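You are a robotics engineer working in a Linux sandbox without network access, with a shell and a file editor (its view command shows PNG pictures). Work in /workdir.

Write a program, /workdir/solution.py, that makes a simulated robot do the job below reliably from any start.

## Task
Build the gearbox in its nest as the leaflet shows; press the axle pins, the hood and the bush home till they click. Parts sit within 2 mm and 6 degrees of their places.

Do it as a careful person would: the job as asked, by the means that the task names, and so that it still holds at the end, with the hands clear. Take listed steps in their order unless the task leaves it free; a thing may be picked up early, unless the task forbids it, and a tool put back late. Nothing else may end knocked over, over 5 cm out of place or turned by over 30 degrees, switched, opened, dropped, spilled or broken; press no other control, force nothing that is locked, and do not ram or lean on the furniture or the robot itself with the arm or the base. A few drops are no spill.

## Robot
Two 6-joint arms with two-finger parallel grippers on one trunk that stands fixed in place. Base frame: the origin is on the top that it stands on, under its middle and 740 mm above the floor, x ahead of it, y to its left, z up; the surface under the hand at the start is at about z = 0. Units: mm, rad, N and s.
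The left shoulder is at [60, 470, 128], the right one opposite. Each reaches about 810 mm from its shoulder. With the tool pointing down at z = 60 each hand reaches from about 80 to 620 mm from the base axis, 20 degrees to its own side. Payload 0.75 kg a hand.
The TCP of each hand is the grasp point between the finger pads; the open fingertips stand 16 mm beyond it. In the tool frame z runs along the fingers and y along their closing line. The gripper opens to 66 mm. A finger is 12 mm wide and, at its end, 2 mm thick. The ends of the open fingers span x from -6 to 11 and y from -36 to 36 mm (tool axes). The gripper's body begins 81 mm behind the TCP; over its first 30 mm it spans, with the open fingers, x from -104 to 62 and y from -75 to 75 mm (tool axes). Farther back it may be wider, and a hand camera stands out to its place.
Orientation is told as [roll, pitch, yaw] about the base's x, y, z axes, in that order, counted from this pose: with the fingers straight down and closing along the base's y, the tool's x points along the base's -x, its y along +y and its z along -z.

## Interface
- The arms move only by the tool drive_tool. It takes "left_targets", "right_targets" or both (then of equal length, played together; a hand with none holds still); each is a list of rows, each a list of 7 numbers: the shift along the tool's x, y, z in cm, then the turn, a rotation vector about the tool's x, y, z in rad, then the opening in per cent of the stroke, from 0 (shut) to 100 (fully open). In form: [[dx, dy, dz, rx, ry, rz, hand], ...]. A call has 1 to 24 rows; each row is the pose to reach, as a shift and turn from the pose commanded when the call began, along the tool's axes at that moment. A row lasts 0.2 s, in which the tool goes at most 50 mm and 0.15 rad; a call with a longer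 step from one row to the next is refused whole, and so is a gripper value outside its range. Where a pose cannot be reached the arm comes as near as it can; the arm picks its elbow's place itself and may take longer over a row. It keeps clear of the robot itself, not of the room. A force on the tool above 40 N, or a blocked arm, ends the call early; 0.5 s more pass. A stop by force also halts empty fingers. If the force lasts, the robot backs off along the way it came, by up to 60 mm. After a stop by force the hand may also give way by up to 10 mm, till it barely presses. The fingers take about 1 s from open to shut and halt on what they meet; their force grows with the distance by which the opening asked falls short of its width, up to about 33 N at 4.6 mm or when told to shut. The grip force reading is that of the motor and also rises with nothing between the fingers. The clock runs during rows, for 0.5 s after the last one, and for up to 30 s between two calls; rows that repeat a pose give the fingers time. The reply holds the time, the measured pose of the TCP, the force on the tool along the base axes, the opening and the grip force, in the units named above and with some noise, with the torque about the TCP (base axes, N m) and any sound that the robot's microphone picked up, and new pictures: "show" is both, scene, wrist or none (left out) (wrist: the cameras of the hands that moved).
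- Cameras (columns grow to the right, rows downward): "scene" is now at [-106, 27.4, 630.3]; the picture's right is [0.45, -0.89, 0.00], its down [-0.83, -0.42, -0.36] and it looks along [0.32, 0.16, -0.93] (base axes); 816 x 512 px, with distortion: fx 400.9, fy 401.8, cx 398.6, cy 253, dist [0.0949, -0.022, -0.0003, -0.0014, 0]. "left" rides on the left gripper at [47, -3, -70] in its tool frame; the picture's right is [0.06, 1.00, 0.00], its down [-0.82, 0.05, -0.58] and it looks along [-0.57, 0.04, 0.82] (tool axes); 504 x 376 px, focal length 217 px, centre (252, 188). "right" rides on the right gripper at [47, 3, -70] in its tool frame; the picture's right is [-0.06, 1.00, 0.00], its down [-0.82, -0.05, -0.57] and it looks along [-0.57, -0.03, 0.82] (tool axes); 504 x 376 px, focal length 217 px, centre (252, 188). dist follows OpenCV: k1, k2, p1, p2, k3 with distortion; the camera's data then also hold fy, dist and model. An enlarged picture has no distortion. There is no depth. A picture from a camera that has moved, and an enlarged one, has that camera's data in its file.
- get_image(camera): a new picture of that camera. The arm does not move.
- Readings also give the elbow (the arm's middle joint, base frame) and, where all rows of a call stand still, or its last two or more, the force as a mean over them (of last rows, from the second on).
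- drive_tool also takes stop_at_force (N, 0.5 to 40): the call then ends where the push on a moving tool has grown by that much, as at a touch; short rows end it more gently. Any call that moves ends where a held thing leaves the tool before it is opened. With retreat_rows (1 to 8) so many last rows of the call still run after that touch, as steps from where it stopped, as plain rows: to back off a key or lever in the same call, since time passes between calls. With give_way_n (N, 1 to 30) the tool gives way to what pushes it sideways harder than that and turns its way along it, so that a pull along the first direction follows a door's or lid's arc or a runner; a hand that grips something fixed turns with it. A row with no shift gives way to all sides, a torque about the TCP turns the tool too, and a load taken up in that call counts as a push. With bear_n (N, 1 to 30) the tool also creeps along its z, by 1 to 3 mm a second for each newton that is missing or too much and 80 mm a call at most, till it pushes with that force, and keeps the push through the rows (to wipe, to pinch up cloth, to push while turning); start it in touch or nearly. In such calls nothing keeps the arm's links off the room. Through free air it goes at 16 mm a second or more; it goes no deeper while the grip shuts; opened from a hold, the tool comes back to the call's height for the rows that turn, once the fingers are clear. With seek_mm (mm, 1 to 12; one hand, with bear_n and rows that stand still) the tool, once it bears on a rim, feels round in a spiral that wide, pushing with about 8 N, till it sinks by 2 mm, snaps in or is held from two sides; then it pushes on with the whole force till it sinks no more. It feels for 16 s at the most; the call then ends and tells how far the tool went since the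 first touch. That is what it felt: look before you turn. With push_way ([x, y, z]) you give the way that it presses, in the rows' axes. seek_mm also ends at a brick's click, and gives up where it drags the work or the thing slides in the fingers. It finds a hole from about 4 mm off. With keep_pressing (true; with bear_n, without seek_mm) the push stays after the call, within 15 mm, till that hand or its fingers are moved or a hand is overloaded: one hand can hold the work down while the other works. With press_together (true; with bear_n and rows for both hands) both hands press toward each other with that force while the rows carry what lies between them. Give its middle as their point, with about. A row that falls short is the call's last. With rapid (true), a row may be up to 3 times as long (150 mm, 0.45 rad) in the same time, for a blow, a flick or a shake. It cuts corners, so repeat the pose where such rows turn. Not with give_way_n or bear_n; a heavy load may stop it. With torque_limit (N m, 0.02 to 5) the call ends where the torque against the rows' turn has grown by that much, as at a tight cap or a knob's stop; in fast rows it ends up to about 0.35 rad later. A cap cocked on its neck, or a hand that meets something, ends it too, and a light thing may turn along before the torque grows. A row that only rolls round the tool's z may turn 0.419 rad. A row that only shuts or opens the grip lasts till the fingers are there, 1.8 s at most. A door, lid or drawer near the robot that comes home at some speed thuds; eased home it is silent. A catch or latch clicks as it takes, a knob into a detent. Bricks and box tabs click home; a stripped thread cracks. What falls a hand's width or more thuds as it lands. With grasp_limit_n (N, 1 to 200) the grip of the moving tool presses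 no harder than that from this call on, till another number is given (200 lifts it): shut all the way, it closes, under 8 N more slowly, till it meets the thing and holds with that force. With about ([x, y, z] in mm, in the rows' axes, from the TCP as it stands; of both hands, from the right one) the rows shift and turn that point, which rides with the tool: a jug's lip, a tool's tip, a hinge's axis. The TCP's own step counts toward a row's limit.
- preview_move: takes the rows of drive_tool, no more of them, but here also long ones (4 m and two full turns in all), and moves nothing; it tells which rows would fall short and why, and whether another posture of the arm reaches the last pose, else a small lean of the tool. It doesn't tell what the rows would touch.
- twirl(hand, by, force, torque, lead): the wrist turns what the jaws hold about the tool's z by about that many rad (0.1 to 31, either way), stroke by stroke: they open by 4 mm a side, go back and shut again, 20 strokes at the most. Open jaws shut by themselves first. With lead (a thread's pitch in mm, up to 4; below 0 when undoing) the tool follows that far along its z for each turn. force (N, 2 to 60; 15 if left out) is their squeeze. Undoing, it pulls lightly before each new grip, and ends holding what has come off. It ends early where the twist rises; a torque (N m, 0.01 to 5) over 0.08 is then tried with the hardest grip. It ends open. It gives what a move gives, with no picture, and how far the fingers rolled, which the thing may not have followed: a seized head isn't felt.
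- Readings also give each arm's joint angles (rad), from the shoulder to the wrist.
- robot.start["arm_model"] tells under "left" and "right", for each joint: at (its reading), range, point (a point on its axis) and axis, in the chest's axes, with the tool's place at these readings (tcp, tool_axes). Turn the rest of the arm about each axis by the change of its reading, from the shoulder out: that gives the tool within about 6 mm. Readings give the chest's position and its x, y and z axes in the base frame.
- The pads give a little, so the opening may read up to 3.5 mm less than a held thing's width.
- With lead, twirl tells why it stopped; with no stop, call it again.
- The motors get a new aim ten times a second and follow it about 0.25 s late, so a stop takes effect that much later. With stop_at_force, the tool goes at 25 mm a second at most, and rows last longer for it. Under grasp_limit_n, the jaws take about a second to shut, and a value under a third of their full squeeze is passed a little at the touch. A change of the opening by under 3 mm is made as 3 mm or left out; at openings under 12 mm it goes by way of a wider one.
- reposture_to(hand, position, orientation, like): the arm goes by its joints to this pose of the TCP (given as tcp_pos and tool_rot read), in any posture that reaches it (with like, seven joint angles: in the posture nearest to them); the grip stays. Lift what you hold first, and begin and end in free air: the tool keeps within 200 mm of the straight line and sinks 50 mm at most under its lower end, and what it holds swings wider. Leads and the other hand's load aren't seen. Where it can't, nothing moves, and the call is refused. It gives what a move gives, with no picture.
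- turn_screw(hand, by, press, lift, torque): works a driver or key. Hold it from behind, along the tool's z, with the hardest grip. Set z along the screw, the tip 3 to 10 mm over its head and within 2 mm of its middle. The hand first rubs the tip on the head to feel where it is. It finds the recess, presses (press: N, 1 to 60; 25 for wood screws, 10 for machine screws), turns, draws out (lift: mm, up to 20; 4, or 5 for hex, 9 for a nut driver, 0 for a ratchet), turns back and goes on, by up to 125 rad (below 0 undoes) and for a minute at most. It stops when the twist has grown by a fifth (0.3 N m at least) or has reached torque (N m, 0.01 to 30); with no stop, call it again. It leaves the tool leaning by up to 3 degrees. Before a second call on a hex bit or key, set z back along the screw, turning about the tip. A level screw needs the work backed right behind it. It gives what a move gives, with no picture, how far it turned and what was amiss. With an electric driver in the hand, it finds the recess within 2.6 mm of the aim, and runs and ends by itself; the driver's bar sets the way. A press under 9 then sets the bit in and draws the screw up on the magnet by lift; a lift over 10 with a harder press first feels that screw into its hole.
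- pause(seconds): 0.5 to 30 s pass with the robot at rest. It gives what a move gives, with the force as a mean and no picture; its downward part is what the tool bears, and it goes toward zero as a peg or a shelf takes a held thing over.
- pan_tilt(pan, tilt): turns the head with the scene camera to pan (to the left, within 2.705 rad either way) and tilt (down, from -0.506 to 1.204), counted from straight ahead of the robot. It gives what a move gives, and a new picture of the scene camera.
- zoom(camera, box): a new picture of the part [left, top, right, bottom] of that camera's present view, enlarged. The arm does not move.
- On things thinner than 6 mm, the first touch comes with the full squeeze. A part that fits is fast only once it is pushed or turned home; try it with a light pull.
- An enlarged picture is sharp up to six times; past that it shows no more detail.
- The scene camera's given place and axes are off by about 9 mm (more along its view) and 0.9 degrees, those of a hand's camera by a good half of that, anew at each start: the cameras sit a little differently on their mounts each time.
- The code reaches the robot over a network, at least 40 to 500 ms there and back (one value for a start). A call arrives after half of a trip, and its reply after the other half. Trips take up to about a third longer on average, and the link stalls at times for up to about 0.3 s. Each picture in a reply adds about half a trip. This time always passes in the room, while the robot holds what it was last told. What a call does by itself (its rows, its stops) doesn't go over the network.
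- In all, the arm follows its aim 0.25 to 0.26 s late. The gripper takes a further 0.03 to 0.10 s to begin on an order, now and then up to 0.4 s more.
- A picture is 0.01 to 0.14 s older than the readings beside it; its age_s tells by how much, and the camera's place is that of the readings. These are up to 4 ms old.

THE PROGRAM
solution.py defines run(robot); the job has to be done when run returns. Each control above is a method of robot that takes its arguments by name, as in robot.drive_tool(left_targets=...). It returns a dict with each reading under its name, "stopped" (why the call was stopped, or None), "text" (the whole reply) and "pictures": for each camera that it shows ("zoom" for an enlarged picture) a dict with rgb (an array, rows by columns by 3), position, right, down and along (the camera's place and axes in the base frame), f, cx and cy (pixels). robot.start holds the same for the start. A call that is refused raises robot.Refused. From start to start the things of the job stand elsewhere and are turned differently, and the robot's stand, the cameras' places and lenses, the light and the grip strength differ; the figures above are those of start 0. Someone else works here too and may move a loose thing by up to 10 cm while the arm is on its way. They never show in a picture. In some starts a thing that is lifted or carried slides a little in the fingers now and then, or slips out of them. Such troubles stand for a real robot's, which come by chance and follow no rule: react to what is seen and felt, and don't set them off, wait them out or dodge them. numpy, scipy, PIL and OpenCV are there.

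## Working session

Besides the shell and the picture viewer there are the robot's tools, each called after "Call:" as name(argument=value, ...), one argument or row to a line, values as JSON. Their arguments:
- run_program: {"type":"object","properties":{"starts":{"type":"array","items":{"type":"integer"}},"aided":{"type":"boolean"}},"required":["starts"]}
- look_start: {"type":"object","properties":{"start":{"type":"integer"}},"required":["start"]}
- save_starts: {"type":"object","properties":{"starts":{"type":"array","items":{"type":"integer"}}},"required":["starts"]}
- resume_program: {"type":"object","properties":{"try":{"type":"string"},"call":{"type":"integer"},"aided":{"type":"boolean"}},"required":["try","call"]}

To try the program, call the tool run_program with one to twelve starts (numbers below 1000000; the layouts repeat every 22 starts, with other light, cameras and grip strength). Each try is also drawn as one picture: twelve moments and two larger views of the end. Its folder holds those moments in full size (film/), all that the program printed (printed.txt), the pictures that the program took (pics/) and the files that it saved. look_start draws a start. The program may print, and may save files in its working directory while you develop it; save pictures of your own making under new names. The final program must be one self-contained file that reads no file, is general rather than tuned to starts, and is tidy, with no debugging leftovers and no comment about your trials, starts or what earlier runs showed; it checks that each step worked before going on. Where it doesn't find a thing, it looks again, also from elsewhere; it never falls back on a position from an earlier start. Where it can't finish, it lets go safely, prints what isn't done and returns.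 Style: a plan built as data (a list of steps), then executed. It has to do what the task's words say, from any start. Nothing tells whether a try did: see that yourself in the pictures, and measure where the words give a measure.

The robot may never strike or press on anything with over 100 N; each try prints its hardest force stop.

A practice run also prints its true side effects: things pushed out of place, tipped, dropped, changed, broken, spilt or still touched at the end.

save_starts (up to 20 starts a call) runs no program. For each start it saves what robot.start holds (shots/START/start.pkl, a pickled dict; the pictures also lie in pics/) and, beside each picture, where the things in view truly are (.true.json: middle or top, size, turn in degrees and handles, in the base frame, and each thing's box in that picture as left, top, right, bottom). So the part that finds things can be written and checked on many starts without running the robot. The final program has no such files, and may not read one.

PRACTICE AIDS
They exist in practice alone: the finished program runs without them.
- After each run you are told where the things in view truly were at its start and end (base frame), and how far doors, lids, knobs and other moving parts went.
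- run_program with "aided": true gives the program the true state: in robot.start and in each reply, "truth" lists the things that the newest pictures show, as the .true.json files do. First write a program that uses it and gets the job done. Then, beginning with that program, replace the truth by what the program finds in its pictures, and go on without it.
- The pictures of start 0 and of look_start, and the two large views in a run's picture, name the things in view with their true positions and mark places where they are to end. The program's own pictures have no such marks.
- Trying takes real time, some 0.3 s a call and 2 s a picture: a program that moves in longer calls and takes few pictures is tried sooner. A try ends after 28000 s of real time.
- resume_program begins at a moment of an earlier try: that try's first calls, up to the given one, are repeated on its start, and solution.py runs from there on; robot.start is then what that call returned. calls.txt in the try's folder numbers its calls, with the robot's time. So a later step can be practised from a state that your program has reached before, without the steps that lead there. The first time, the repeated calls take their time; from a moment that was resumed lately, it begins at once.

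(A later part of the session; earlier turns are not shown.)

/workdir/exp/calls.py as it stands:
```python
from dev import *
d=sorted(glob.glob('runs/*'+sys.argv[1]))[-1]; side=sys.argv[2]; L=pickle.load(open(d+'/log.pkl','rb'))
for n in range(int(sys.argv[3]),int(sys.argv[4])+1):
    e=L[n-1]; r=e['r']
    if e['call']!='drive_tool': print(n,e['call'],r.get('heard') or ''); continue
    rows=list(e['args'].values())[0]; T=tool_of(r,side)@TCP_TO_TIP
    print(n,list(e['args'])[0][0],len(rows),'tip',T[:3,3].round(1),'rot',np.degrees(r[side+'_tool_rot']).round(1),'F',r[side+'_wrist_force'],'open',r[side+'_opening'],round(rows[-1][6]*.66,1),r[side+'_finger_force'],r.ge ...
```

Call:
run_program(
  starts=[92,93,94,89,96,101],
)

```text
start 92: the program ran to its end; ended at 762 s after 667 calls; force stops 0; side effects: none; picture: runs/027_start92/film.png
truly, at the start (base frame, mm): gear housing middle [31.0, -176.0, 20.0], turned 164.0 degrees; white gear middle [167.0, 213.0, 18.0], turned 82.0 degrees; yellow gear middle [175.0, 272.0, 18.0], turned 82.0 degrees; red gear middle [158.0, 154.0, 18.0], turned 82.0 degrees; output gear middle [256.0, 102.0, 10.0], turned -34.0 degrees; worm motor middle [223.0, 34.0, 8.0], turned -54.0 degrees; motor driver board middle [309.0, -34.0, 7.0], turned -85.0 degrees; gearbox hood middle [-116.0, 233.0, 10.0], turned 89.0 degrees; output bush middle [278.0, -271.0, 6.0], turned -48.0 degrees; housing parts board middle [122.0, -181.0, 6.0], turned 93.0 degrees; gear parts board middle [122.0, 219.0, 9.0], turned 82.0 degrees
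truly, at the end (base frame, mm): gear housing middle [130.0, 20.0, 23.0], turned 90.0 degrees; output gear middle [131.0, 63.0, 38.0], turned -40.0 degrees; gearbox hood middle [130.0, 20.0, 28.0], turned 90.0 degrees; output bush middle [131.0, 63.0, 42.0], turned -7.0 degrees; gear parts board middle [120.0, 219.0, 9.0], turned 82.0 degrees; housing parts board middle [122.0, -181.0, 6.0], turned 93.0 degrees
The gearbox is built.

start 93: the program ran to its end; ended at 803 s after 718 calls; force stops 0; side effects: none; picture: runs/027_start93/film.png
truly, at the start (base frame, mm): gear housing middle [31.0, -227.0, 20.0], turned -130.0 degrees; white gear middle [291.0, 184.0, 18.0], turned 90.0 degrees; yellow gear middle [291.0, 244.0, 18.0], turned 90.0 degrees; red gear middle [292.0, 124.0, 18.0], turned 90.0 degrees; output gear middle [141.0, 14.0, 20.0], turned -152.0 degrees; worm motor middle [247.0, -248.0, 8.0], turned -10.0 degrees; motor driver board middle [28.0, -329.0, 12.0], turned -69.0 degrees; axle pin middle [211.0, 183.0, 17.0], turned 90.0 degrees; gearbox hood middle [15.0, 219.0, 10.0], turned 126.0 degrees; output bush middle [273.0, -108.0, 6.0], turned -35.0 degrees; gear parts board middle [246.0, 183.0, 9.0], turned 90.0 degrees; housing parts board middle [68.0, -268.0, 6.0], turned 89.0 degrees
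truly, at the end (base frame, mm): gear housing middle [130.0, -30.0, 23.0], turned 90.0 degrees; output gear middle [130.0, 13.0, 38.0], turned -166.0 degrees; gearbox hood middle [130.0, -30.0, 28.0], turned 90.0 degrees; output bush middle [131.0, 13.0, 42.0], turned -23.0 degrees; gear parts board middle [248.0, 183.0, 9.0], turned 91.0 degrees; housing parts board middle [68.0, -268.0, 6.0], turned 89.0 degrees
Setback: the motor is not where it was
The gearbox is built.

start 94: the program ran to its end; ended at 901 s after 748 calls; force stops 1, the hardest at 41 N; side effects: none; picture: runs/027_start94/film.png
truly, at the start (base frame, mm): gear housing middle [314.0, -185.0, 15.0], turned -80.0 degrees; white gear middle [257.0, 170.0, 18.0], turned 101.0 degrees; yellow gear middle [245.0, 229.0, 18.0], turned 101.0 degrees; red gear middle [269.0, 111.0, 18.0], turned 101.0 degrees; output gear middle [256.0, 283.0, 10.0], turned 130.0 degrees; worm motor middle [67.0, -333.0, 8.0], turned 27.0 degrees; motor driver board middle [36.0, -94.0, 12.0], turned -92.0 degrees; gearbox hood middle [-86.0, 280.0, 10.0], turned -101.0 degrees; output bush middle [272.0, -58.0, 6.0], turned -73.0 degrees; gear parts board middle [213.0, 161.0, 9.0], turned 101.0 degrees; housing parts board middle [66.0, -168.0, 6.0], turned 96.0 degrees
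truly, at the end (base frame, mm): gear housing middle [80.0, 70.0, 23.0], turned 90.0 degrees; output gear middle [80.0, 113.0, 38.0], turned 84.0 degrees; gearbox hood middle [80.0, 70.0, 28.0], turned 90.0 degrees; output bush middle [81.0, 113.0, 42.0], turned -98.0 degrees; gear parts board middle [214.0, 160.0, 9.0], turned 102.0 degrees; housing parts board middle [66.0, -168.0, 6.0], turned 96.0 degrees
Setback: the right hand was stopped on its way
The gearbox is built.

start 89: the program ran to its end; ended at 1051 s after 787 calls; force stops 0; side effects: none; picture: runs/027_start89/film.png
truly, at the start (base frame, mm): gear housing middle [157.0, -162.0, 20.0], turned 168.0 degrees; white gear middle [170.0, 205.0, 18.0], turned 87.0 degrees; yellow gear middle [173.0, 265.0, 18.0], turned 87.0 degrees; red gear middle [167.0, 145.0, 18.0], turned 87.0 degrees; output gear middle [117.0, 90.0, 24.0], turned 135.0 degrees; worm motor middle [70.0, -322.0, 13.0], turned 50.0 degrees; motor driver board middle [96.0, -29.0, 21.0], turned 171.0 degrees; gearbox hood middle [-32.0, 285.0, 10.0], turned -114.0 degrees; output bush middle [230.0, -243.0, 6.0], turned 64.0 degrees; gear parts board middle [125.0, 208.0, 9.0], turned 87.0 degrees; housing parts board middle [65.0, -225.0, 6.0], turned 83.0 degrees
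truly, at the end (base frame, mm): gear housing middle [130.0, 20.0, 23.0], turned 90.0 degrees; output gear middle [131.0, 63.0, 38.0], turned 156.0 degrees; gearbox hood middle [130.0, 20.0, 28.0], turned 90.0 degrees; output bush middle [131.0, 63.0, 42.0], turned 83.0 degrees; gear parts board middle [124.0, 206.0, 9.0], turned 88.0 degrees; housing parts board middle [65.0, -225.0, 6.0], turned 83.0 degrees
The gearbox is built.

start 96: the program ran to its end; ended at 925 s after 714 calls; force stops 0; side effects: none; picture: runs/027_start96/film.png
truly, at the start (base frame, mm): gear housing middle [150.0, -329.0, 17.0], turned 159.0 degrees; white gear middle [272.0, 236.0, 18.0], turned 69.0 degrees; yellow gear middle [293.0, 292.0, 18.0], turned 69.0 degrees; red gear middle [251.0, 180.0, 18.0], turned 69.0 degrees; output gear middle [2.0, 258.0, 10.0], turned -2.0 degrees; worm motor middle [263.0, -216.0, 8.0], turned 17.0 degrees; motor driver board middle [158.0, 107.0, 16.0], turned -54.0 degrees; gearbox hood middle [-115.0, 214.0, 10.0], turned -119.0 degrees; output bush middle [316.0, -33.0, 6.0], turned -161.0 degrees; gear parts board middle [230.0, 252.0, 9.0], turned 69.0 degrees; housing parts board middle [85.0, -190.0, 6.0], turned 82.0 degrees
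truly, at the end (base frame, mm): gear housing middle [130.0, 20.0, 23.0], turned 90.0 degrees; output gear middle [130.0, 63.0, 38.0], turned 24.0 degrees; gearbox hood middle [130.0, 20.0, 28.0], turned 90.0 degrees; output bush middle [131.0, 63.0, 42.0], turned -143.0 degrees; gear parts board middle [230.0, 251.0, 9.0], turned 70.0 degrees; housing parts board middle [85.0, -190.0, 6.0], turned 82.0 degrees
The gearbox is built.

start 101: the program ran to its end; ended at 372 s after 317 calls; force stops 0; side effects: none; picture: runs/027_start101/film.png
truly, at the start (base frame, mm): gear housing middle [6.0, -151.0, 20.0], turned -87.0 degrees; white gear middle [215.0, 247.0, 18.0], turned 79.0 degrees; yellow gear middle [227.0, 306.0, 18.0], turned 79.0 degrees; red gear middle [203.0, 189.0, 18.0], turned 79.0 degrees; output gear middle [188.0, -2.0, 16.0], turned 155.0 degrees; worm motor middle [324.0, -145.0, 8.0], turned -177.0 degrees; motor driver board middle [247.0, -56.0, 7.0], turned -122.0 degrees; gearbox hood middle [-41.0, 280.0, 10.0], turned 179.0 degrees; output bush middle [239.0, -146.0, 6.0], turned 66.0 degrees; gear parts board middle [171.0, 256.0, 9.0], turned 79.0 degrees; housing parts board middle [90.0, -183.0, 6.0], turned 100.0 degrees
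truly, at the end (base frame, mm): gear housing middle [130.0, 20.0, 23.0], turned 90.0 degrees; white gear middle [214.0, 247.0, 18.0], turned 79.0 degrees; yellow gear middle [226.0, 306.0, 18.0], turned 79.0 degrees; red gear middle [202.0, 188.0, 18.0], turned 79.0 degrees; output gear middle [243.0, -12.0, 10.0], turned 161.0 degrees; worm motor middle [324.0, -145.0, 8.0], turned -177.0 degrees; motor driver board middle [247.0, -56.0, 7.0], turned -122.0 degrees; axle pin middle [122.0, 5.0, 23.0], turned 60.0 degrees; axle pin middle [123.0, 34.0, 13.0], turned 95.0 degrees; axle pin middle [132.0, 22.0, 23.0], turned 75.0 degrees; gearbox hood middle [-41.0, 280.0, 10.0], turned 179.0 degrees; output bush middle [239.0, -146.0, 6.0], turned 66.0 degrees; gear parts board middle [169.0, 255.0, 9.0], turned 79.0 degrees; housing parts board middle [90.0, -183.0, 6.0], turned 100.0 degrees
Setback: the output gear is not where it was
Setback: the pin 2 is not in its seat
Setback: no pin is left in the rack
Setback: no pin is left in the rack
Setback: no pin is left in the rack
Setback: no pin is left in the rack
Setback: no pin is left in the rack
Not done: press the third axle pin home; lay the motor into its pocket; set the driver board on its studs; put the white gear on its pin; put the yellow gear on its pin; put the red gear on its pin; put the output gear on its shaft; press the hood home; press the bush home
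```

```bash
cd /workdir && grep -v "settle\|creep\|plan\|again\|search" runs/027_start101/out.txt | cut -c1-150 | sed -n '/== clear the nest/,/== press the third/p'
```

```text
== clear the nest call 53 clock 75.2
ASIDE output gear
  sight output gear [0.13 0.12 0.11] 0.23 0.1 [177.58   3.5   -4.27] 19.3 [-8.67  5.03 -9.37 17.49  0.4   8.06] pic 41
SETBACK the output gear is not where it was
== set the housing into the nest call 62 clock 103.0
ASIDE housing None 0.02
  sight housing [0.48 0.48 0.48] 0.61 0.48 [   6.48 -151.73    3.55] 0.06 [ 0.31 -1.01  2.25 -2.27  1.33 -0.41] pic 43
  shut 57.1 [ 0.17  0.12 -0.75  0.14 -0.25  0.04]
  held 0.61 1000 [ 1.27 -0.13  4.64  0.38 -0.16  0.06] pic 48
  sight housing [0.49 0.49 0.49] 0.6 0.47 [296.24  53.47  -0.07] 0.56 [ 1.23 -0.33 -1.25  0.37 -0.84  0.01] pic 49
  shut 57.1 [-0.35 -0.55 -0.62 -0.2   0.21  0.04]
  held 0.58 1000 [-0.18  0.06  0.27  0.12 -0.14 -0.05] pic 54
  asm 0.67 459 [-0.27 -0.45 -0.47  0.11 -0.29  0.02]
  held 0.58 1000 [-0.   -0.    0.    0.    0.02 -0.  ] pic 56
  asm 0.65 860 [ 0.27 -0.33 -0.5  -0.17  0.5  -0.16]
  hover [ 0.22 -0.14  6.68  0.84 -0.67  0.47] entry 5.9 (0, 0)
  sunk [ 0.72  1.18  3.06  1.53 -0.67  0.46] [0.3 5.6 3.3]
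  down [ 0.91  0.06  0.17  1.47 -0.67  0.46] [-0.8 12.4  6.8]
  asm 0.6 1000 [-0.13 -0.2  -0.3   0.04  0.13 -0.01]
  seat 0.57 1000 [-0.23  0.34  0.08 -0.13  0.21  0.3 ] pic 58
== press the first axle pin home call 137 clock 192.2
  sight rack 0.78 pin 0.39 [132.41 228.79   1.55] [ 1.61 -1.53 -1.48 -5.39 -5.99 -0.31] pic 78
  shut 2.6 [ 0.4  -0.16 -0.11 -0.14 -0.3  -0.13]
     other -0.01 [-0.02  0.09 -0.18 -0.15  0.89  0.  ]
     other -0.22 [-1.1   0.24  2.2  -0.81 -4.15  0.03]
     other -0.24 [-1.    0.23  2.   -0.69 -4.05  0.01]
  held 0.71 74 [-0.09  0.11  0.03 -0.11  1.02  0.  ] pic 83
     other -0.17 [-1.2   0.08  2.94  0.08 -4.54 -0.  ]
     other -0.1 [ 3.96  0.1   1.14  0.08 11.94  0.01]
     other -0.29 [ 2.82  0.03  3.89 -0.15  7.47 -0.01]
  held 0.66 74 [ 0.05 -0.03  0.01  0.03  0.13 -0.  ] pic 85
  asm 0.56 752 [-0.34 -0.3  -0.45  0.01 -0.08 -0.04]
  asm 0.54 774 [-0.26 -0.33 -0.49  0.01  0.02 -0.04]
  hover [ 0.31 -0.07  4.16 -0.08 -0.09 -0.05] entry 4.05 (0, 0)
  sunk [ 1.07  0.01  1.55  0.27 -0.2  -0.05] [-0.9 10.1  6.6]
  down [ 1.27 -0.46  1.56  0.15 -0.21 -0.05] [-0.1  2.7 13. ]
   ! 203 drive_tool None snap []
  press 6 [ 1.05 -0.59  0.17  0.27 -0.18 -0.09] [ 0.8 -4.9 17.2]
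== press the second axle pin home call 207 clock 256.9
  sight rack 0.6 pin 0.38 [133.09 228.52   0.01] [ 0.63 -0.3  -1.52  0.82 -1.07  0.21] pic 88
  shut 2.6 [ 0.6   0.55  0.09 -0.02 -0.24 -0.  ]
     other -0.05 [-0.05  0.03 -1.2   0.04  1.15  0.  ]
     other -0.06 [ 0.02  0.02 -1.47  0.    0.92 -0.  ]
     other -0.35 [-1.28 -0.08  1.2  -0.71 -4.33  0.03]
  held 0.76 71 [-0.48  0.08 -0.05  0.13  1.69 -0.  ] pic 93
     other -0.08 [1.98 0.02 0.77 0.05 6.13 0.  ]
     other -0.13 [ 1.41 -0.1   0.78  0.24  4.57  0.01]
     other -0.22 [ 0.91 -0.12  3.31 -0.09  1.77 -0.  ]
  held 0.72 70 [ 0.03  0.02 -0.    0.    0.13  0.  ] pic 95
  asm 0.6 792 [-0.15 -0.08  0.05 -0.03  0.36 -0.36]
  asm 0.55 814 [-0.13 -0.19 -0.03 -0.15  0.44 -0.52]
  hover [ 0.18 -0.13  9.6   0.49 -0.05  0.02] entry 8.8 (0, 0)
  sunk [ 0.38 -0.53  5.    0.67 -0.06  0.02] [-1.3  6.   2.6]
  down [ 0.38 -0.63  5.    0.67 -0.06  0.02] [-2.1 10.6  8. ]
  press 6 [ 0.5  -1.58  4.78  0.46  0.37 -0.49] [-0.2 -4.  16.5]
  press 11 [ 0.5  -1.41  4.48  0.33  0.39 -0.61] [ 1.  -3.5 21.7]
  press 16 [-0.2   1.14 -2.05  1.15  0.44 -0.67] [-0.1 -3.6 20.8]
  press 21 [-0.43  2.38 -6.96  1.65  0.58 -0.66] [ 0.3 -8.3 35.5]
  asm 0.62 777 [ 0.54 -0.64 -0.38 -0.08  0.29 -0.33]
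  seat 0.26 99 [ 0.05  0.1   5.97 -0.07 -0.15  0.07] pic 99
SETBACK the pin 2 is not in its seat
  sight rack 0.35 pin 0.86 [130.66 228.12   4.11] [-2.38 -0.38  3.89  1.75  8.8  -0.1 ] pic 100
  shut 2.6 [-0.96 -0.17  0.42 -0.01  0.13  0.27]
     other -0.01 [-0.19  0.08 -0.66 -0.25  0.41 -0.  ]
     other -0.01 [-0.31  0.1  -0.41 -0.23  0.4   0.  ]
     other -0.23 [-1.27  0.23  1.77 -0.58 -4.78  0.02]
  held 0.75 79 [-0.43  0.13  0.02 -0.22  0.68  0.  ] pic 105
     other -0.22 [-1.18  0.06  3.   -0.04 -4.52  0.  ]
     other -0.3 [-2.66  0.06  2.64  0.06 -8.41 -0.  ]
     other -0.29 [-1.75 -0.05  2.72  0.01 -6.26 -0.  ]
  held 0.61 79 [ 0.04 -0.02  0.01  0.07  0.07 -0.  ] pic 107
  asm 0.64 844 [ 0.41 -0.68  0.02  0.01  0.41 -0.38]
  asm 0.56 816 [ 0.24 -0.81  0.18  0.    0.45 -0.56]
  hover [ 0.05 -0.34  8.72 -0.1  -0.23 -0.04] entry 8.8 (0, 0)
  sunk [-0.06 -0.74  7.83 -0.1  -0.23 -0.04] [ 0.6  1.1 13.2]
     other -0.29 [-0.95 -0.01  2.75 -0.17 -2.59  0.  ]
     other -0.19 [-1.22  0.04  3.   -0.01 -4.53  0.  ]
     other 0.02 [-0.26 -0.01  0.73  0.2   0.35 -0.  ]
  held 0.65 78 [-0.01 -0.05  0.01  0.15  0.09 -0.  ] pic 111
  asm 0.6 879 [ 0.21 -0.49  0.21 -0.08  0.43 -0.51]
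  asm 0.57 834 [ 0.4  -0.57  0.14 -0.08  0.51 -0.56]
  hover [ 0.25 -0.44 10.68 -0.22 -0.31 -0.01] entry 8.8 (0, 0)
  sunk [ 0.87 -0.47  5.67  0.08 -0.34 -0.13] [0.2 3.6 4.8]
  down [ 0.86 -0.97  3.58  0.08 -0.34 -0.13] [-0.9  9.8 10.4]
   ! 312 drive_tool None snap []
  press 6 [ 1.53 -1.29 -0.6   0.23  0.24 -0.63] [ 1.4 -7.7 15.1]
== press the third axle pin home call 316 clock 367.9
```

```bash
cd /workdir && grep -B8 -A6 "SETBACK" runs/027_start94/out.txt | cut -c1-220; echo; grep -B5 -A5 "SETBACK" runs/027_start93/out.txt | cut -c1-220
```

```text
      creep 3.5 1.7 [72.9  90.74]
  down [ 0.18 -0.93  3.37  0.99  0.06 -0.  ] [-0.3  8.9 11.4]
   ! 265 drive_tool None snap []
  press 6 [ 0.76 -1.16 -0.17  1.28  0.76  0.01] [ 0.5 -6.6 13. ]
== lay the motor into its pocket call 269 clock 331.1
ASIDE motor None 15.48
  plan right 18.89 pitch 36.1 shift [0. 0.] twist [-55.75 -71.23]
   ! 279 drive_tool None None ["right hand out of reach, approached as far as the arm can: row 11 (row 11: the arm would meet the robot's body; short by 7.0 mm and 0.017 rad)"]
SETBACK the right hand was stopped on its way
ASIDE motor None 15.48
  plan right 18.89 pitch 36.1 shift [0. 0.] twist [-55.75 -71.23]
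  sight motor [0.35 0.33 0.33] 0.72 0.55 [  60.24 -337.24   -0.94] 0.26 [-0.54 -0.08 -1.61  1.5   1.88 -0.82] pic 100
  plan right 19.86 pitch 36.1 shift [0. 0.] twist [-56.55 -71.23]
  again 0.65 [ 0.04 -0.33 -0.13 -0.35 -0.03 -0.03] pic 103
      settle [-0.04  0.85 -0.79 -0.25 -0.19  0.07]

   ! 297 drive_tool None snap []
  press 11 [-0.12  0.39 -0.24  1.11  0.62  0.16] [  1.3 -11.1  22.5]
== lay the motor into its pocket call 301 clock 358.7
  plan right 1.6 pitch 0.0 shift [0. 0.] twist [-63.29  10.41]
  sight motor [0.08 0.08 0.08] 0.27 0.07 [ 261.26 -218.13    7.51] 29.88 [25.14 26.38  6.66 15.34 24.73  1.74] pic 108
SETBACK the motor is not where it was
  search motor [0.51 0.54] [ 194.06 -312.66   -0.53] -37.66 1.33
  plan right 1.95 pitch 0.0 shift [0. 0.] twist [-87.25  10.41]
  sight motor [0.52 0.52 0.51] 0.78 0.66 [ 196.61 -313.7    -0.03] 0.7 [ 2.54 -1.05  0.51  0.93 -1.16  0.4 ] pic 129
  plan right 1.93 pitch 0.0 shift [0. 0.] twist [-86.14  10.41]
  again 0.68 [-0.13 -0.01 -0.06 -0.36 -0.13 -0.12] pic 132
```

```bash
cd /workdir && cat exp/show.py && grep "sight rack\|again" runs/027_start101/out.txt && ./r exp/show.py 027_start101 o88 o89 o91 o100 o101 o103
```

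```text
from dev import *
# usage: show.py run n1 n2 ...  (prefix o = with overlay of the fit that used it)
d=glob.glob('runs/*'+sys.argv[1])[-1] if not sys.argv[1].startswith('runs') else sys.argv[1]
d=sorted(glob.glob('runs/*'+sys.argv[1]))[-1]
P=pickle.load(open(d+'/pics.pkl','rb')); F=pickle.load(open(d+'/fits.pkl','rb')); parts=make_parts()
SH={n:p.shape for n,p in parts.items()}; SH.update(nest=NEST,rack=RACK,assembly=parts['housing'].shape)
ims=[]
for a in sys.argv[2:]:
    n=int(a.lstrip('o')); v=pic(d,n); items=[]
    if a[0]=='o':
        for f in F:
            if n in [k for k,_ in f['views']]: items=[(SH[k],T) for k,T in f['items']]
    im=overlay(v,items,1,0.65,pitch=4)
    if im.shape[1]>600: im=cv2.resize(im,None,fx=504/im.shape[1],fy=504/im.shape[1],interpolation=cv2.INTER_AREA)
    cv2.putText(im,a,(4,16),0,0.55,(255,0,255),2); ims.append(im)
mont(ims,'v/a.png',3 if len(ims)>4 else 2)
  again 0.62 [ 0.2   0.16  0.32  0.19 -0.26 -0.04] pic 46
  again 0.65 [-0.18  0.1   0.11  0.06 -0.   -0.06] pic 52
  sight rack 0.78 pin 0.39 [132.41 228.79   1.55] [ 1.61 -1.53 -1.48 -5.39 -5.99 -0.31] pic 78
  again 0.88 [-1.28  0.56  2.43  2.08  5.69 -0.02] pic 81
  sight rack 0.6 pin 0.38 [133.09 228.52   0.01] [ 0.63 -0.3  -1.52  0.82 -1.07  0.21] pic 88
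  again 0.83 [-1.66  0.64  3.52  1.64  7.15 -0.01] pic 91
  sight rack 0.35 pin 0.86 [130.66 228.12   4.11] [-2.38 -0.38  3.89  1.75  8.8  -0.1 ] pic 100
  again 0.86 [-0.03  0.55  0.01  0.26  0.13  0.07] pic 103
```

View /workdir/v/a.png

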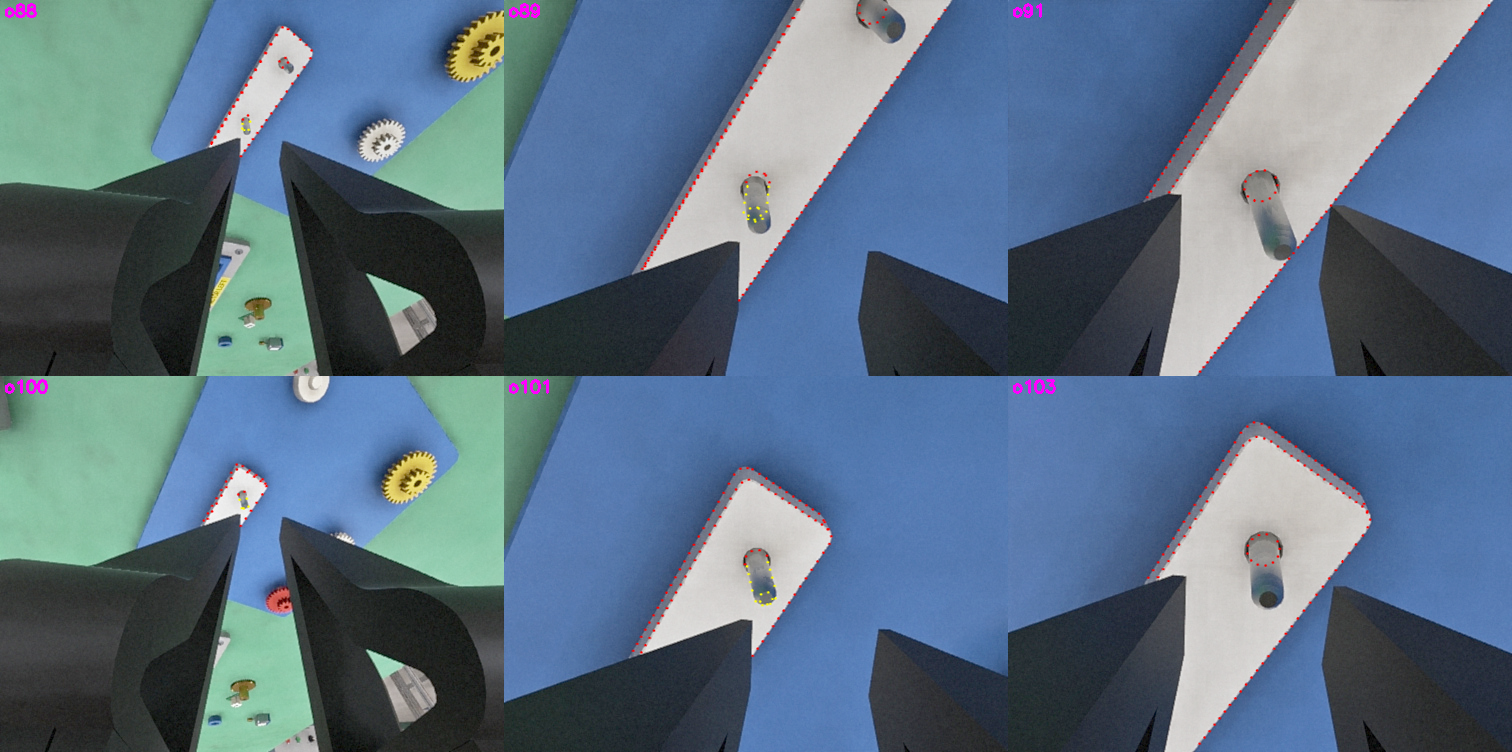

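```bash
cd /workdir && ./r exp/show.py 027_start101 o93 o95 o97 98 o99 o107 && ./r exp/calls.py 027_start101 left 232 256
```

```text
232 get_image 
233 zoom 
234 l 3 tip [135.1  27.6  45.2] rot [  0.1  -1.  -73.9] F [-0.2, 2.1, -2.4] open 2.6 0.0 33.1  
235 l 3 tip [134.4  28.5  42.7] rot [  0.   -0.2 -73.9] F [-1.6, 9.9, -3.0] open 2.6 0.0 33.2  
236 l 3 tip [134.5  27.6  39.7] rot [  0.   -0.2 -73.9] F [-0.2, 2.9, 2.0] open 2.6 0.0 33.3  
237 get_image 
238 zoom 
239 l 3 tip [134.5  27.6  39.5] rot [  0.   -0.2 -73.9] F [-0.1, 4.7, 1.2] open 2.6 0.0 32.8  
240 l 3 tip [134.4  29.   39.2] rot [  0.1   0.2 -73.9] F [-0.8, 1.1, 2.3] open 2.6 0.0 33.1  
241 l 3 tip [134.5  29.   39. ] rot [  0.1   0.2 -73.9] F [0.5, 0.9, 1.4] open 2.6 0.0 33.4  
242 l 3 tip [134.5  28.7  38.8] rot [  0.1   0.1 -73.9] F [0.1, -0.1, 2.6] open 2.6 0.0 33.1  
243 l 3 tip [134.6  28.5  37.9] rot [  0.1   0.1 -73.9] F [-0.2, 3.4, 1.9] open 2.6 0.0 33.0  
244 l 3 tip [134.4  29.6  36.3] rot [  0.1   0.4 -73.9] F [-0.5, 5.8, 1.4] open 2.6 0.0 32.7  
245 l 3 tip [134.4  29.4  36.3] rot [  0.1   0.4 -73.9] F [-1.0, 6.3, 0.7] open 2.6 0.0 33.3  
246 l 3 tip [134.3  29.3  36.2] rot [  0.1   0.4 -73.9] F [-0.8, 7.7, 0.0] open 2.6 0.0 33.4  
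247 l 3 tip [134.5  28.   34.8] rot [  0.1   0.2 -73.9] F [-0.5, 3.7, 2.5] open 2.6 0.0 33.1  
248 l 3 tip [134.4  28.4  33.4] rot [  0.1   0.4 -73.9] F [-0.5, -1.5, 3.6] open 2.6 0.0 33.2  
249 l 3 tip [134.5  28.9  31.6] rot [  0.2   0.6 -73.9] F [-1.3, 6.0, 2.6] open 2.6 0.0 33.2  
250 l 3 tip [134.5  28.8  31.6] rot [  0.2   0.6 -73.9] F [-2.1, 10.6, 8.0] open 2.6 0.0 32.9  
251 l 6 tip [134.6  28.2  31.4] rot [  0.2   0.5 -73.9] F [-0.2, -4.0, 16.5] open 2.6 0.0 33.3  
252 l 6 tip [134.6  28.3  31.1] rot [  0.1   0.4 -74. ] F [1.0, -3.5, 21.7] open 2.6 0.0 32.7  
253 l 6 tip [133.9  30.8  24.7] rot [  0.3   1.2 -74.1] F [-0.1, -3.6, 20.8] open 2.6 0.0 32.8  
254 l 6 tip [133.7  32.1  19.8] rot [  0.3   1.7 -74.1] F [0.3, -8.3, 35.5] open 2.6 0.0 33.1  
255 l 2 tip [133.4  32.1  19.8] rot [  0.2   1.7 -74.2] F [-1.0, 4.2, -2.3] open 2.6 0.0 32.9  
256 l 1 tip [133.7  32.1  19.8] rot [  0.3   1.6 -74.2] F [0.4, -2.7, 0.7] open 12.8 12.0 0.0  
```

View /workdir/v/a.png

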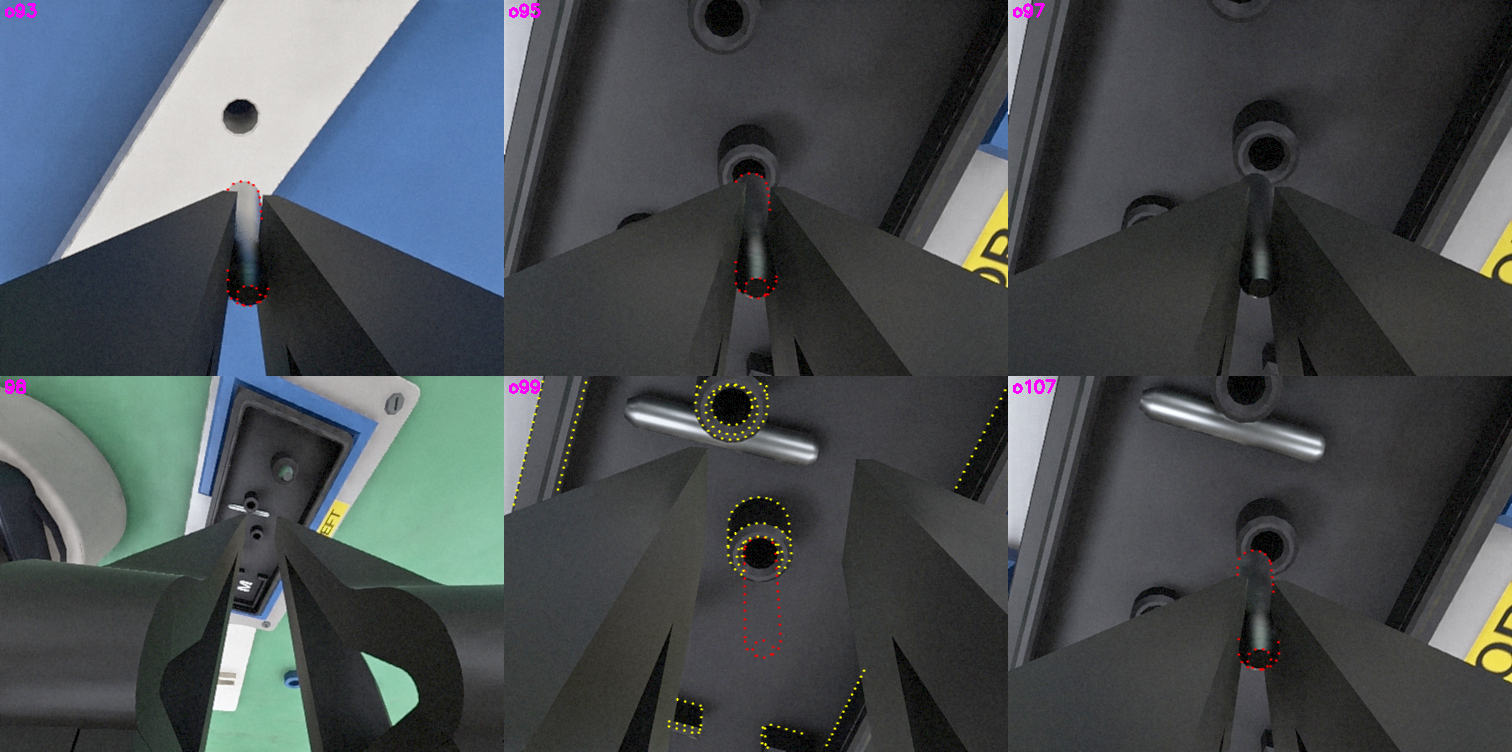

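```bash
cd /workdir && ./r exp/calls.py 027_start101 left 212 231; ./r exp/calls.py 027_start101 left 268 284
```

```text
212 preview_move 
213 preview_move 
214 l 12 tip [135.8 238.6  55.4] rot [  5.5  -1.6 -70.7] F [1.7, -7.1, -0.8] open 16.8 17.0 0.0  
215 get_image 
216 zoom 
217 preview_move 
218 preview_move 
219 l 8 tip [130.2 234.   29.5] rot [  8.3  -3.3 -71.2] F [-0.6, -4.4, -1.2] open 16.8 17.0 0.1  
220 get_image 
221 zoom 
222 l 3 tip [130.4 232.3  32.5] rot [  2.2  -0.7 -71.1] F [0.1, -4.3, -1.4] open 16.8 17.0 0.0  
223 l 3 tip [132.1 234.1  32.1] rot [  1.6  -0.2 -71. ] F [-0.9, -5.1, 0.3] open 16.8 17.0 0.0  
224 l 5 tip [131.  234.4  19.9] rot [  1.8   0.9 -71. ] F [0.0, -3.2, -3.3] open 16.8 17.0 0.0  
225 l 3 tip [131.8 234.6  20.1] rot [  1.8   0.9 -70.8] F [-0.4, -2.3, -2.8] open 16.8 17.0 0.0  
226 l 1 tip [132.  234.3  20.1] rot [  1.8   0.8 -70.7] F [0.3, -4.7, 0.2] open 2.6 0.0 32.8  
227 l 5 tip [131.9 233.4  35. ] rot [  1.8   0.  -70.7] F [-2.2, 3.2, -0.6] open 2.6 0.0 33.2  
228 l 3 tip [132.4 232.3  46.3] rot [  1.8  -0.3 -70.7] F [-0.9, 1.9, -1.7] open 2.6 0.0 32.4  
229 get_image 
230 zoom 
231 l 14 tip [134.2  32.4  45.3] rot [  0.5   0.9 -73.8] F [-0.8, 5.2, -1.7] open 2.6 0.0 32.9  
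268 l 12 tip [142.3 272.4  56.7] rot [  8.4  -2.5 -70.9] F [2.0, -1.0, -2.9] open 16.8 17.0 0.2  
269 get_image 
270 zoom 
271 preview_move 
272 preview_move 
273 l 7 tip [138.2 266.1  33.8] rot [  0.    1.1 -71. ] F [-0.2, 0.4, -1.1] open 16.8 17.0 0.0  
274 get_image 
275 zoom 
276 l 3 tip [138.1 266.2  33.2] rot [  0.    1.1 -71. ] F [0.1, -2.5, -0.6] open 16.8 17.0 0.1  
277 l 5 tip [138.  266.6  21. ] rot [ -0.1   1.3 -70.6] F [1.4, -1.4, -1.8] open 16.8 17.0 0.1  
278 l 1 tip [138.6 266.7  21.1] rot [  0.2   1.3 -70.5] F [2.8, -1.2, -0.3] open 2.6 0.0 32.9  
279 l 5 tip [138.9 265.1  34.7] rot [  0.2   0.7 -70.5] F [0.6, 0.6, 0.0] open 2.6 0.0 33.2  
280 l 3 tip [137.8 265.   45.9] rot [  0.2   0.6 -70.5] F [0.4, 2.5, -0.7] open 2.6 0.0 33.3  
281 get_image 
282 zoom 
283 l 15 tip [133.7  28.4  46.6] rot [  0.    1.6 -73.4] F [0.2, -1.5, 1.5] open 2.6 0.0 32.9  
284 get_image 
```

```bash
cd /workdir && cat > exp/pinlog.py <<'EOF'
import sys,re,glob
for d in sorted(sum([glob.glob('/workdir/runs/'+a+'*') for a in sys.argv[1:]],[])):
    on=False; line=''
    for l in open(d+'/out.txt'):
        if l.startswith('=='):
            if on: print(line)
            on='axle pin' in l; line=d.split('/')[-1][4:].replace('start','')+' '+l.split()[3][:3]+':'
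        elif on:
            w=l.split()
            nums=lambda s:[float(x) for x in re.findall(r'-?\d+\.?\d*',s)]
            if w[0] in('hover','sunk','down','wiggled'):
                n=nums(l); line+=' %s(%.1f,%.1f,%.1f)'%(w[0][0],*n[:3])
                if w[0]!='hover': line+='%dN'%n[8]
            elif w[0]=='press':
                n=nums(l); line+=' p%d(%.1f,%.1f,%.1f)%dN'%(*n[:4],n[9])
            elif w[0]=='!' : line+=' '+('SNAP' if 'snap' in l else 'POP' if 'pop' in l else '!')
            elif w[0]=='seat': n=nums(l); line+=' seat(%.2f,%.1f)'%(n[0],n[4])
            elif w[0] in('SETBACK','SECURE'): line+=' '+w[0]
            elif w[0]=='held':
                n=nums(l)
                if abs(n[2])>0.9 or abs(n[4])>0.7: line+=' held(%.1f,%.1f,%.0f)'%(n[2],n[4],n[6])
EOF
python3 exp/pinlog.py 027 026_start88 026_start91
```

```text
88 fir: h(-0.1,-0.5,7.7) s(0.2,0.4,0.4)3N d(0.3,-0.5,0.1)6N SNAP p6(1.9,0.7,-1.2)16N
88 sec: h(-0.3,-0.5,13.3) s(0.2,0.2,6.0)3N d(0.1,0.2,5.6)8N p6(1.5,-0.1,3.6)11N SNAP p11(1.2,0.7,-0.8)16N
88 thi: h(-0.2,-0.9,17.7) s(-0.1,-0.1,9.1)1N d(-0.1,0.0,4.3)7N p6(1.9,0.2,2.1)12N SNAP p11(1.7,1.0,-1.7)17N
91 fir: h(0.1,-1.5,7.2) s(-0.1,-0.5,3.0)4N h(0.2,1.2,7.0) s(0.4,0.6,2.8)9N h(0.3,-2.6,6.8) s(0.5,-0.3,-0.0)0N d(0.6,-1.4,-0.5)7N SNAP p6(0.3,0.1,-1.7)8N
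91 sec: held(-1.0,0.5,0) h(1.2,-1.2,9.8) s(0.9,-0.7,6.0)6N SNAP d(0.8,-1.4,-0.4)14N
91 thi: h(-0.5,0.2,16.2) s(-0.6,0.6,12.3)11N h(0.1,0.1,17.7) s(0.7,1.2,12.1)11N h(0.5,-2.0,17.1) s(0.8,-0.5,10.6)1N d(0.8,-0.6,4.2)8N p6(0.3,-0.2,3.3)9N p11(0.2,0.9,-0.4)12N SNAP p16(0.1,1.5,-3.6)26N
101 fir: h(0.3,-0.1,4.2) s(1.1,0.0,1.6)6N d(1.3,-0.5,1.6)13N SNAP p6(1.1,-0.6,0.2)17N
101 sec: h(0.2,-0.1,9.6) s(0.4,-0.5,5.0)2N d(0.4,-0.6,5.0)8N p6(0.5,-1.6,4.8)16N p11(0.5,-1.4,4.5)21N p16(-0.2,1.1,-2.0)20N p21(-0.4,2.4,-7.0)35N seat(0.26,6.0) SETBACK h(0.1,-0.3,8.7) s(-0.1,-0.7,7.8)13N h(0.2,-0.4,10.7) s(0.9,-0.5,5.7)4N d(0.9,-1.0,3.6)10N SNAP p6(1.5,-1.3,-0.6)15N
101 thi: SETBACK SETBACK SETBACK SETBACK SETBACK
89 fir: h(0.2,-0.7,4.2) s(0.6,0.4,1.5)10N d(0.7,-0.1,1.4)11N SNAP p6(1.3,-0.9,0.4)15N
89 sec: h(0.3,0.1,10.9) s(0.9,0.3,6.8)6N SNAP d(0.9,0.6,0.4)15N
89 thi: h(0.1,-1.2,14.2) s(0.4,-1.5,12.8)11N h(0.1,0.2,15.2) s(-0.5,-0.6,13.1)12N h(-0.2,0.3,15.4) s(0.6,0.7,10.6)4N d(0.9,-0.1,4.5)9N SNAP p6(1.5,0.5,0.4)8N
92 fir: h(0.3,-0.2,4.2) s(0.8,0.5,1.9)8N d(0.8,0.4,1.9)10N SNAP p6(0.8,-0.1,0.9)12N
92 sec: h(-0.3,-0.1,8.8) s(-0.3,-0.3,8.7)4N h(0.7,0.4,9.2) s(0.8,0.4,6.1)9N SNAP d(1.1,-0.2,-0.0)14N
92 thi: h(0.1,-0.0,14.4) s(1.1,0.9,10.3)1N d(1.1,0.9,4.5)7N p6(1.3,-0.4,3.6)13N SNAP p11(1.2,0.7,-0.7)18N
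93 fir: h(0.0,-0.3,5.9) s(-0.1,0.3,1.4)7N d(-0.2,-0.1,1.0)15N SNAP p6(0.2,-0.7,-0.3)16N
93 sec: h(-0.2,-0.9,7.1) s(-0.6,-0.2,6.0)5N d(-0.2,-1.1,4.2)11N SNAP p6(0.1,0.4,-0.3)13N
93 thi: h(-0.1,-0.5,15.3) s(-0.6,-0.1,10.5)3N d(-0.6,-0.1,4.8)8N p6(0.0,0.1,3.9)10N SNAP p11(-0.1,0.4,-0.2)22N
94 fir: held(-0.9,0.0,-0) h(0.3,-0.7,6.1) s(0.3,-1.0,1.8)9N SNAP d(0.4,-1.4,0.7)16N
94 sec: held(-0.9,-0.0,0) h(0.3,-0.1,9.9) s(0.4,-0.3,5.1)7N SNAP d(0.0,-0.8,-0.3)15N
94 thi: h(0.7,-0.8,13.7) s(0.2,-0.9,10.1)5N d(0.2,-0.9,3.4)11N SNAP p6(0.8,-1.2,-0.2)13N
96 fir: h(0.0,-0.2,4.0) s(0.1,-1.0,1.5)8N d(-0.1,-1.0,1.2)10N SNAP p6(0.1,-0.9,0.5)16N
96 sec: h(-0.3,0.5,9.4) s(-0.3,1.2,6.1)5N d(-0.3,1.1,3.4)8N p6(0.2,0.6,1.5)12N SNAP p11(-0.2,0.5,-0.3)18N
96 thi: h(0.3,-0.6,14.5) s(-0.1,-0.3,10.4)4N d(-0.1,-1.3,3.6)9N SNAP p6(0.2,-0.8,0.9)10N
```

```bash
cd /workdir && grep -v "settle\|creep\|plan\|again\|search" runs/027_start94/out.txt | cut -c1-170 | grep -B10 -A8 "force" | tail -30; grep -h "press [0-9]" runs/027_start{92,93,89,96}/out.txt | tail -0; for s in 92 93 89 96; do echo $s; sed -n '/== press the hood/,$p' runs/027_start$s/out.txt | grep "press \|!\|ASIDE\|hover\|sunk\|down\|seat\|SEC" | cut -c1-110; done
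```

```text
  hover [ 0.14 -0.01 19.99 -0.05  0.27  0.09] entry 19.95 (0, 0)
   ! 501 drive_tool None pop []
  sunk [ 0.12  1.09 14.25  0.67  0.32  0.16] [-0.3  1.8  4.1]
  asm 0.51 1000 [-0.21  0.27 -0.03 -0.1   0.57  0.13]
  seat 0.45 575 [0.05 0.44 0.16 0.64 0.63 0.79] pic 143
SECURE pin 1 7.0
  asm 0.46 961 [ 0.    0.19 -0.58  0.09  0.46  0.14]
  press 6 [ 0.33  0.01 -2.04  0.84 -0.38  0.1 ] [ 0.3 -7.9 20.2]
  press 11 [ 0.21 -0.02 -2.15  0.73 -0.35  0.09] [-0.7 -3.3 24.9]
  press 16 [ 0.2  -0.03 -2.35  0.68 -0.33 -0.02] [ 0.6 -8.  34. ]
   ! 530 drive_tool stopped in row 5 (left hand): the force on the tool passed its limit at 41 N (the readings are from after the  None []
  press 21 [ 0.18 -0.16 -2.16  0.57 -0.3  -0.03] [-1.5  4.1  1.9]
   ! 532 drive_tool None snap []
== put the yellow gear on its pin call 533 clock 641.1
  sight yellow gear [0.57 0.56 0.55] 0.86 0.71 [247.72 227.26  12.97] 0.17 [ 1.35 -2.26  2.82  0.78  0.03  0.99] pic 146
  shut 10.1 [ 0.48 -0.49  0.26  0.08 -0.1  -0.02]
  held 0.81 537 [-0.1  -0.01 -0.26  0.24 -0.29 -0.02] pic 151
  asm 0.55 612 [-0.19 -0.05 -0.33  0.13 -0.24 -0.42]
  held 0.83 534 [ 0.03  0.06 -0.08 -0.36  0.1  -0.13] pic 153
92
== press the hood home call 568 clock 641.6
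  hover [ 0.61 -1.26  3.92  2.51 -0.18  0.03] entry 2.0 (0, 0)
  sunk [ 0.85  0.04  1.01  3.15 -0.14 -0.18] [ 1.1  2.  11.4]
  down [ 0.85 -0.05  0.81  3.15 -0.14 -0.18] [-0.3 10.9 14.2]
  press 6 [ 0.77 -1.03  0.53  3.6  -0.15 -0.02] [ 0.7 -5.2 18.5]
   ! 615 drive_tool None snap []
  press 11 [ 0.85 -0.78 -0.26  3.71 -0.08  0.04] [ 0.2  0.  23.7]
== press the bush home call 619 clock 705.0
  hover [ 0.78  0.25 14.91  0.32 -0.06  0.05] entry 13.1 (0, 0)
  sunk [-0.28  0.   10.04 -0.2   0.1   0.09] [-1.3 -6.   2.2]
  down [ 0.73  0.53  1.64 -0.6  -0.08  0.04] [ -1.4 -10.8   4.6]
   ! 662 drive_tool None snap []
  press 6 [ 0.83 -0.83  0.51 -1.18 -0.41  0.24] [-0.1 -0.5 12.4]
93
== press the hood home call 618 clock 684.0
  hover [-0.66 -0.75  3.45  0.73  1.03  0.21] entry 2.0 (0, 0)
  sunk [-0.56 -1.15  3.15  0.73  1.03  0.1 ] [-3.6 10.2  5.4]
  down [-0.66 -1.31  2.95  0.85  1.03  0.11] [-2.8  5.8 10.5]
  press 6 [ 0.3  -0.87  1.45  0.6   1.28  0.09] [-2.1  5.1 12.1]
   ! 662 drive_tool None snap []
  press 11 [-0.17 -0.47  0.18  0.59  1.17  0.01] [-1.9 -0.8 21.3]
== press the bush home call 666 clock 742.0
  hover [-0.07 -0.4  12.97 -0.06 -0.06  0.09] entry 13.1 (0, 0)
  sunk [ 0.02 -0.17  9.59 -0.28  0.    0.09] [-1.1 -8.   1.6]
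  down [ 0.16  0.48  2.11 -0.7   0.    0.07] [ -1.2 -11.3   4. ]
  press 6 [-0.38  0.45  1.76 -0.4  -0.56  0.63] [ 0.5 -1.1 14.1]
   ! 713 drive_tool None snap []
  press 11 [-0.17  0.35  0.36 -0.4  -0.56  0.62] [ 0.8  4.4 20.5]
89
== press the hood home call 635 clock 836.4
ASIDE hood None 0.0
  hover [ 0.48 -0.21  3.96  4.1   1.6  -0.18] entry 2.0 (0, 0)
  sunk [ 0.28 -0.11  3.36  4.1   1.59 -0.18] [-1.1  9.5  9.6]
  hover [ 0.38 -0.01  3.48 -2.73  0.3   0.21] entry 2.0 (0, 0)
  sunk [ 0.14 -0.42  2.8  -2.72  0.41  0.32] [ 0.4 11.7  8.4]
  down [ 0.18 -0.38  2.68 -2.67  0.3   0.32] [-0.8 11.7 13.1]
  press 6 [ 0.35 -0.92  1.81 -2.76 -0.23  0.03] [ 1.2 -1.6 18. ]
   ! 734 drive_tool None snap []
  press 11 [ 0.75 -0.42  0.62 -2.76 -0.18  0.04] [ 1.6 -1.7 24.3]
== press the bush home call 738 clock 984.9
  hover [ 0.44  1.   14.51  1.32 -0.03  0.18] entry 13.1 (0, 0)
  sunk [ 0.34  1.16  9.82  0.96 -0.05  0.16] [-0.7 -0.8  3.4]
  down [0.12 1.85 2.3  0.71 0.13 0.2 ] [-0.2 -4.8 10.4]
   ! 782 drive_tool None snap []
  press 6 [ 1.01  0.95  0.49  0.54 -0.23  0.5 ] [ 1.8  3.  14.4]
96
== press the hood home call 589 clock 749.8
ASIDE hood None 0.01
  hover [ 0.34 -0.65  2.52  0.54  0.34  0.35] entry 2.0 (0, 0)
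  sunk [ 0.44 -0.24  1.32  0.77  0.31  0.23] [-1.6  9.1  4.2]
  down [ 0.47 -0.33  0.92  0.78  0.25  0.12] [-1.4  8.4 10.4]
  press 6 [ 0.1  -0.16  1.12  0.46 -0.01 -0.16] [ 2.1 -6.2 17.5]
   ! 664 drive_tool None snap []
  press 11 [-0.16 -0.57  0.61  0.36 -0.14 -0.16] [  2.5 -11.2  24.8]
== press the bush home call 668 clock 864.2
  hover [ 0.57  0.07 12.66 -0.76  0.05 -0.14] entry 13.1 (0, 0)
  sunk [ 0.02 -0.1  10.35 -0.91 -0.08 -0.06] [1.1 4.3 3.7]
  down [-0.12  1.25  2.56 -1.   -0.17 -0.27] [ 0.1 -7.4  8.2]
   ! 709 drive_tool None snap []
  press 6 [ 0.06  0.38  0.66 -1.32 -0.27  0.11] [ 2.8 11.  15.5]
```

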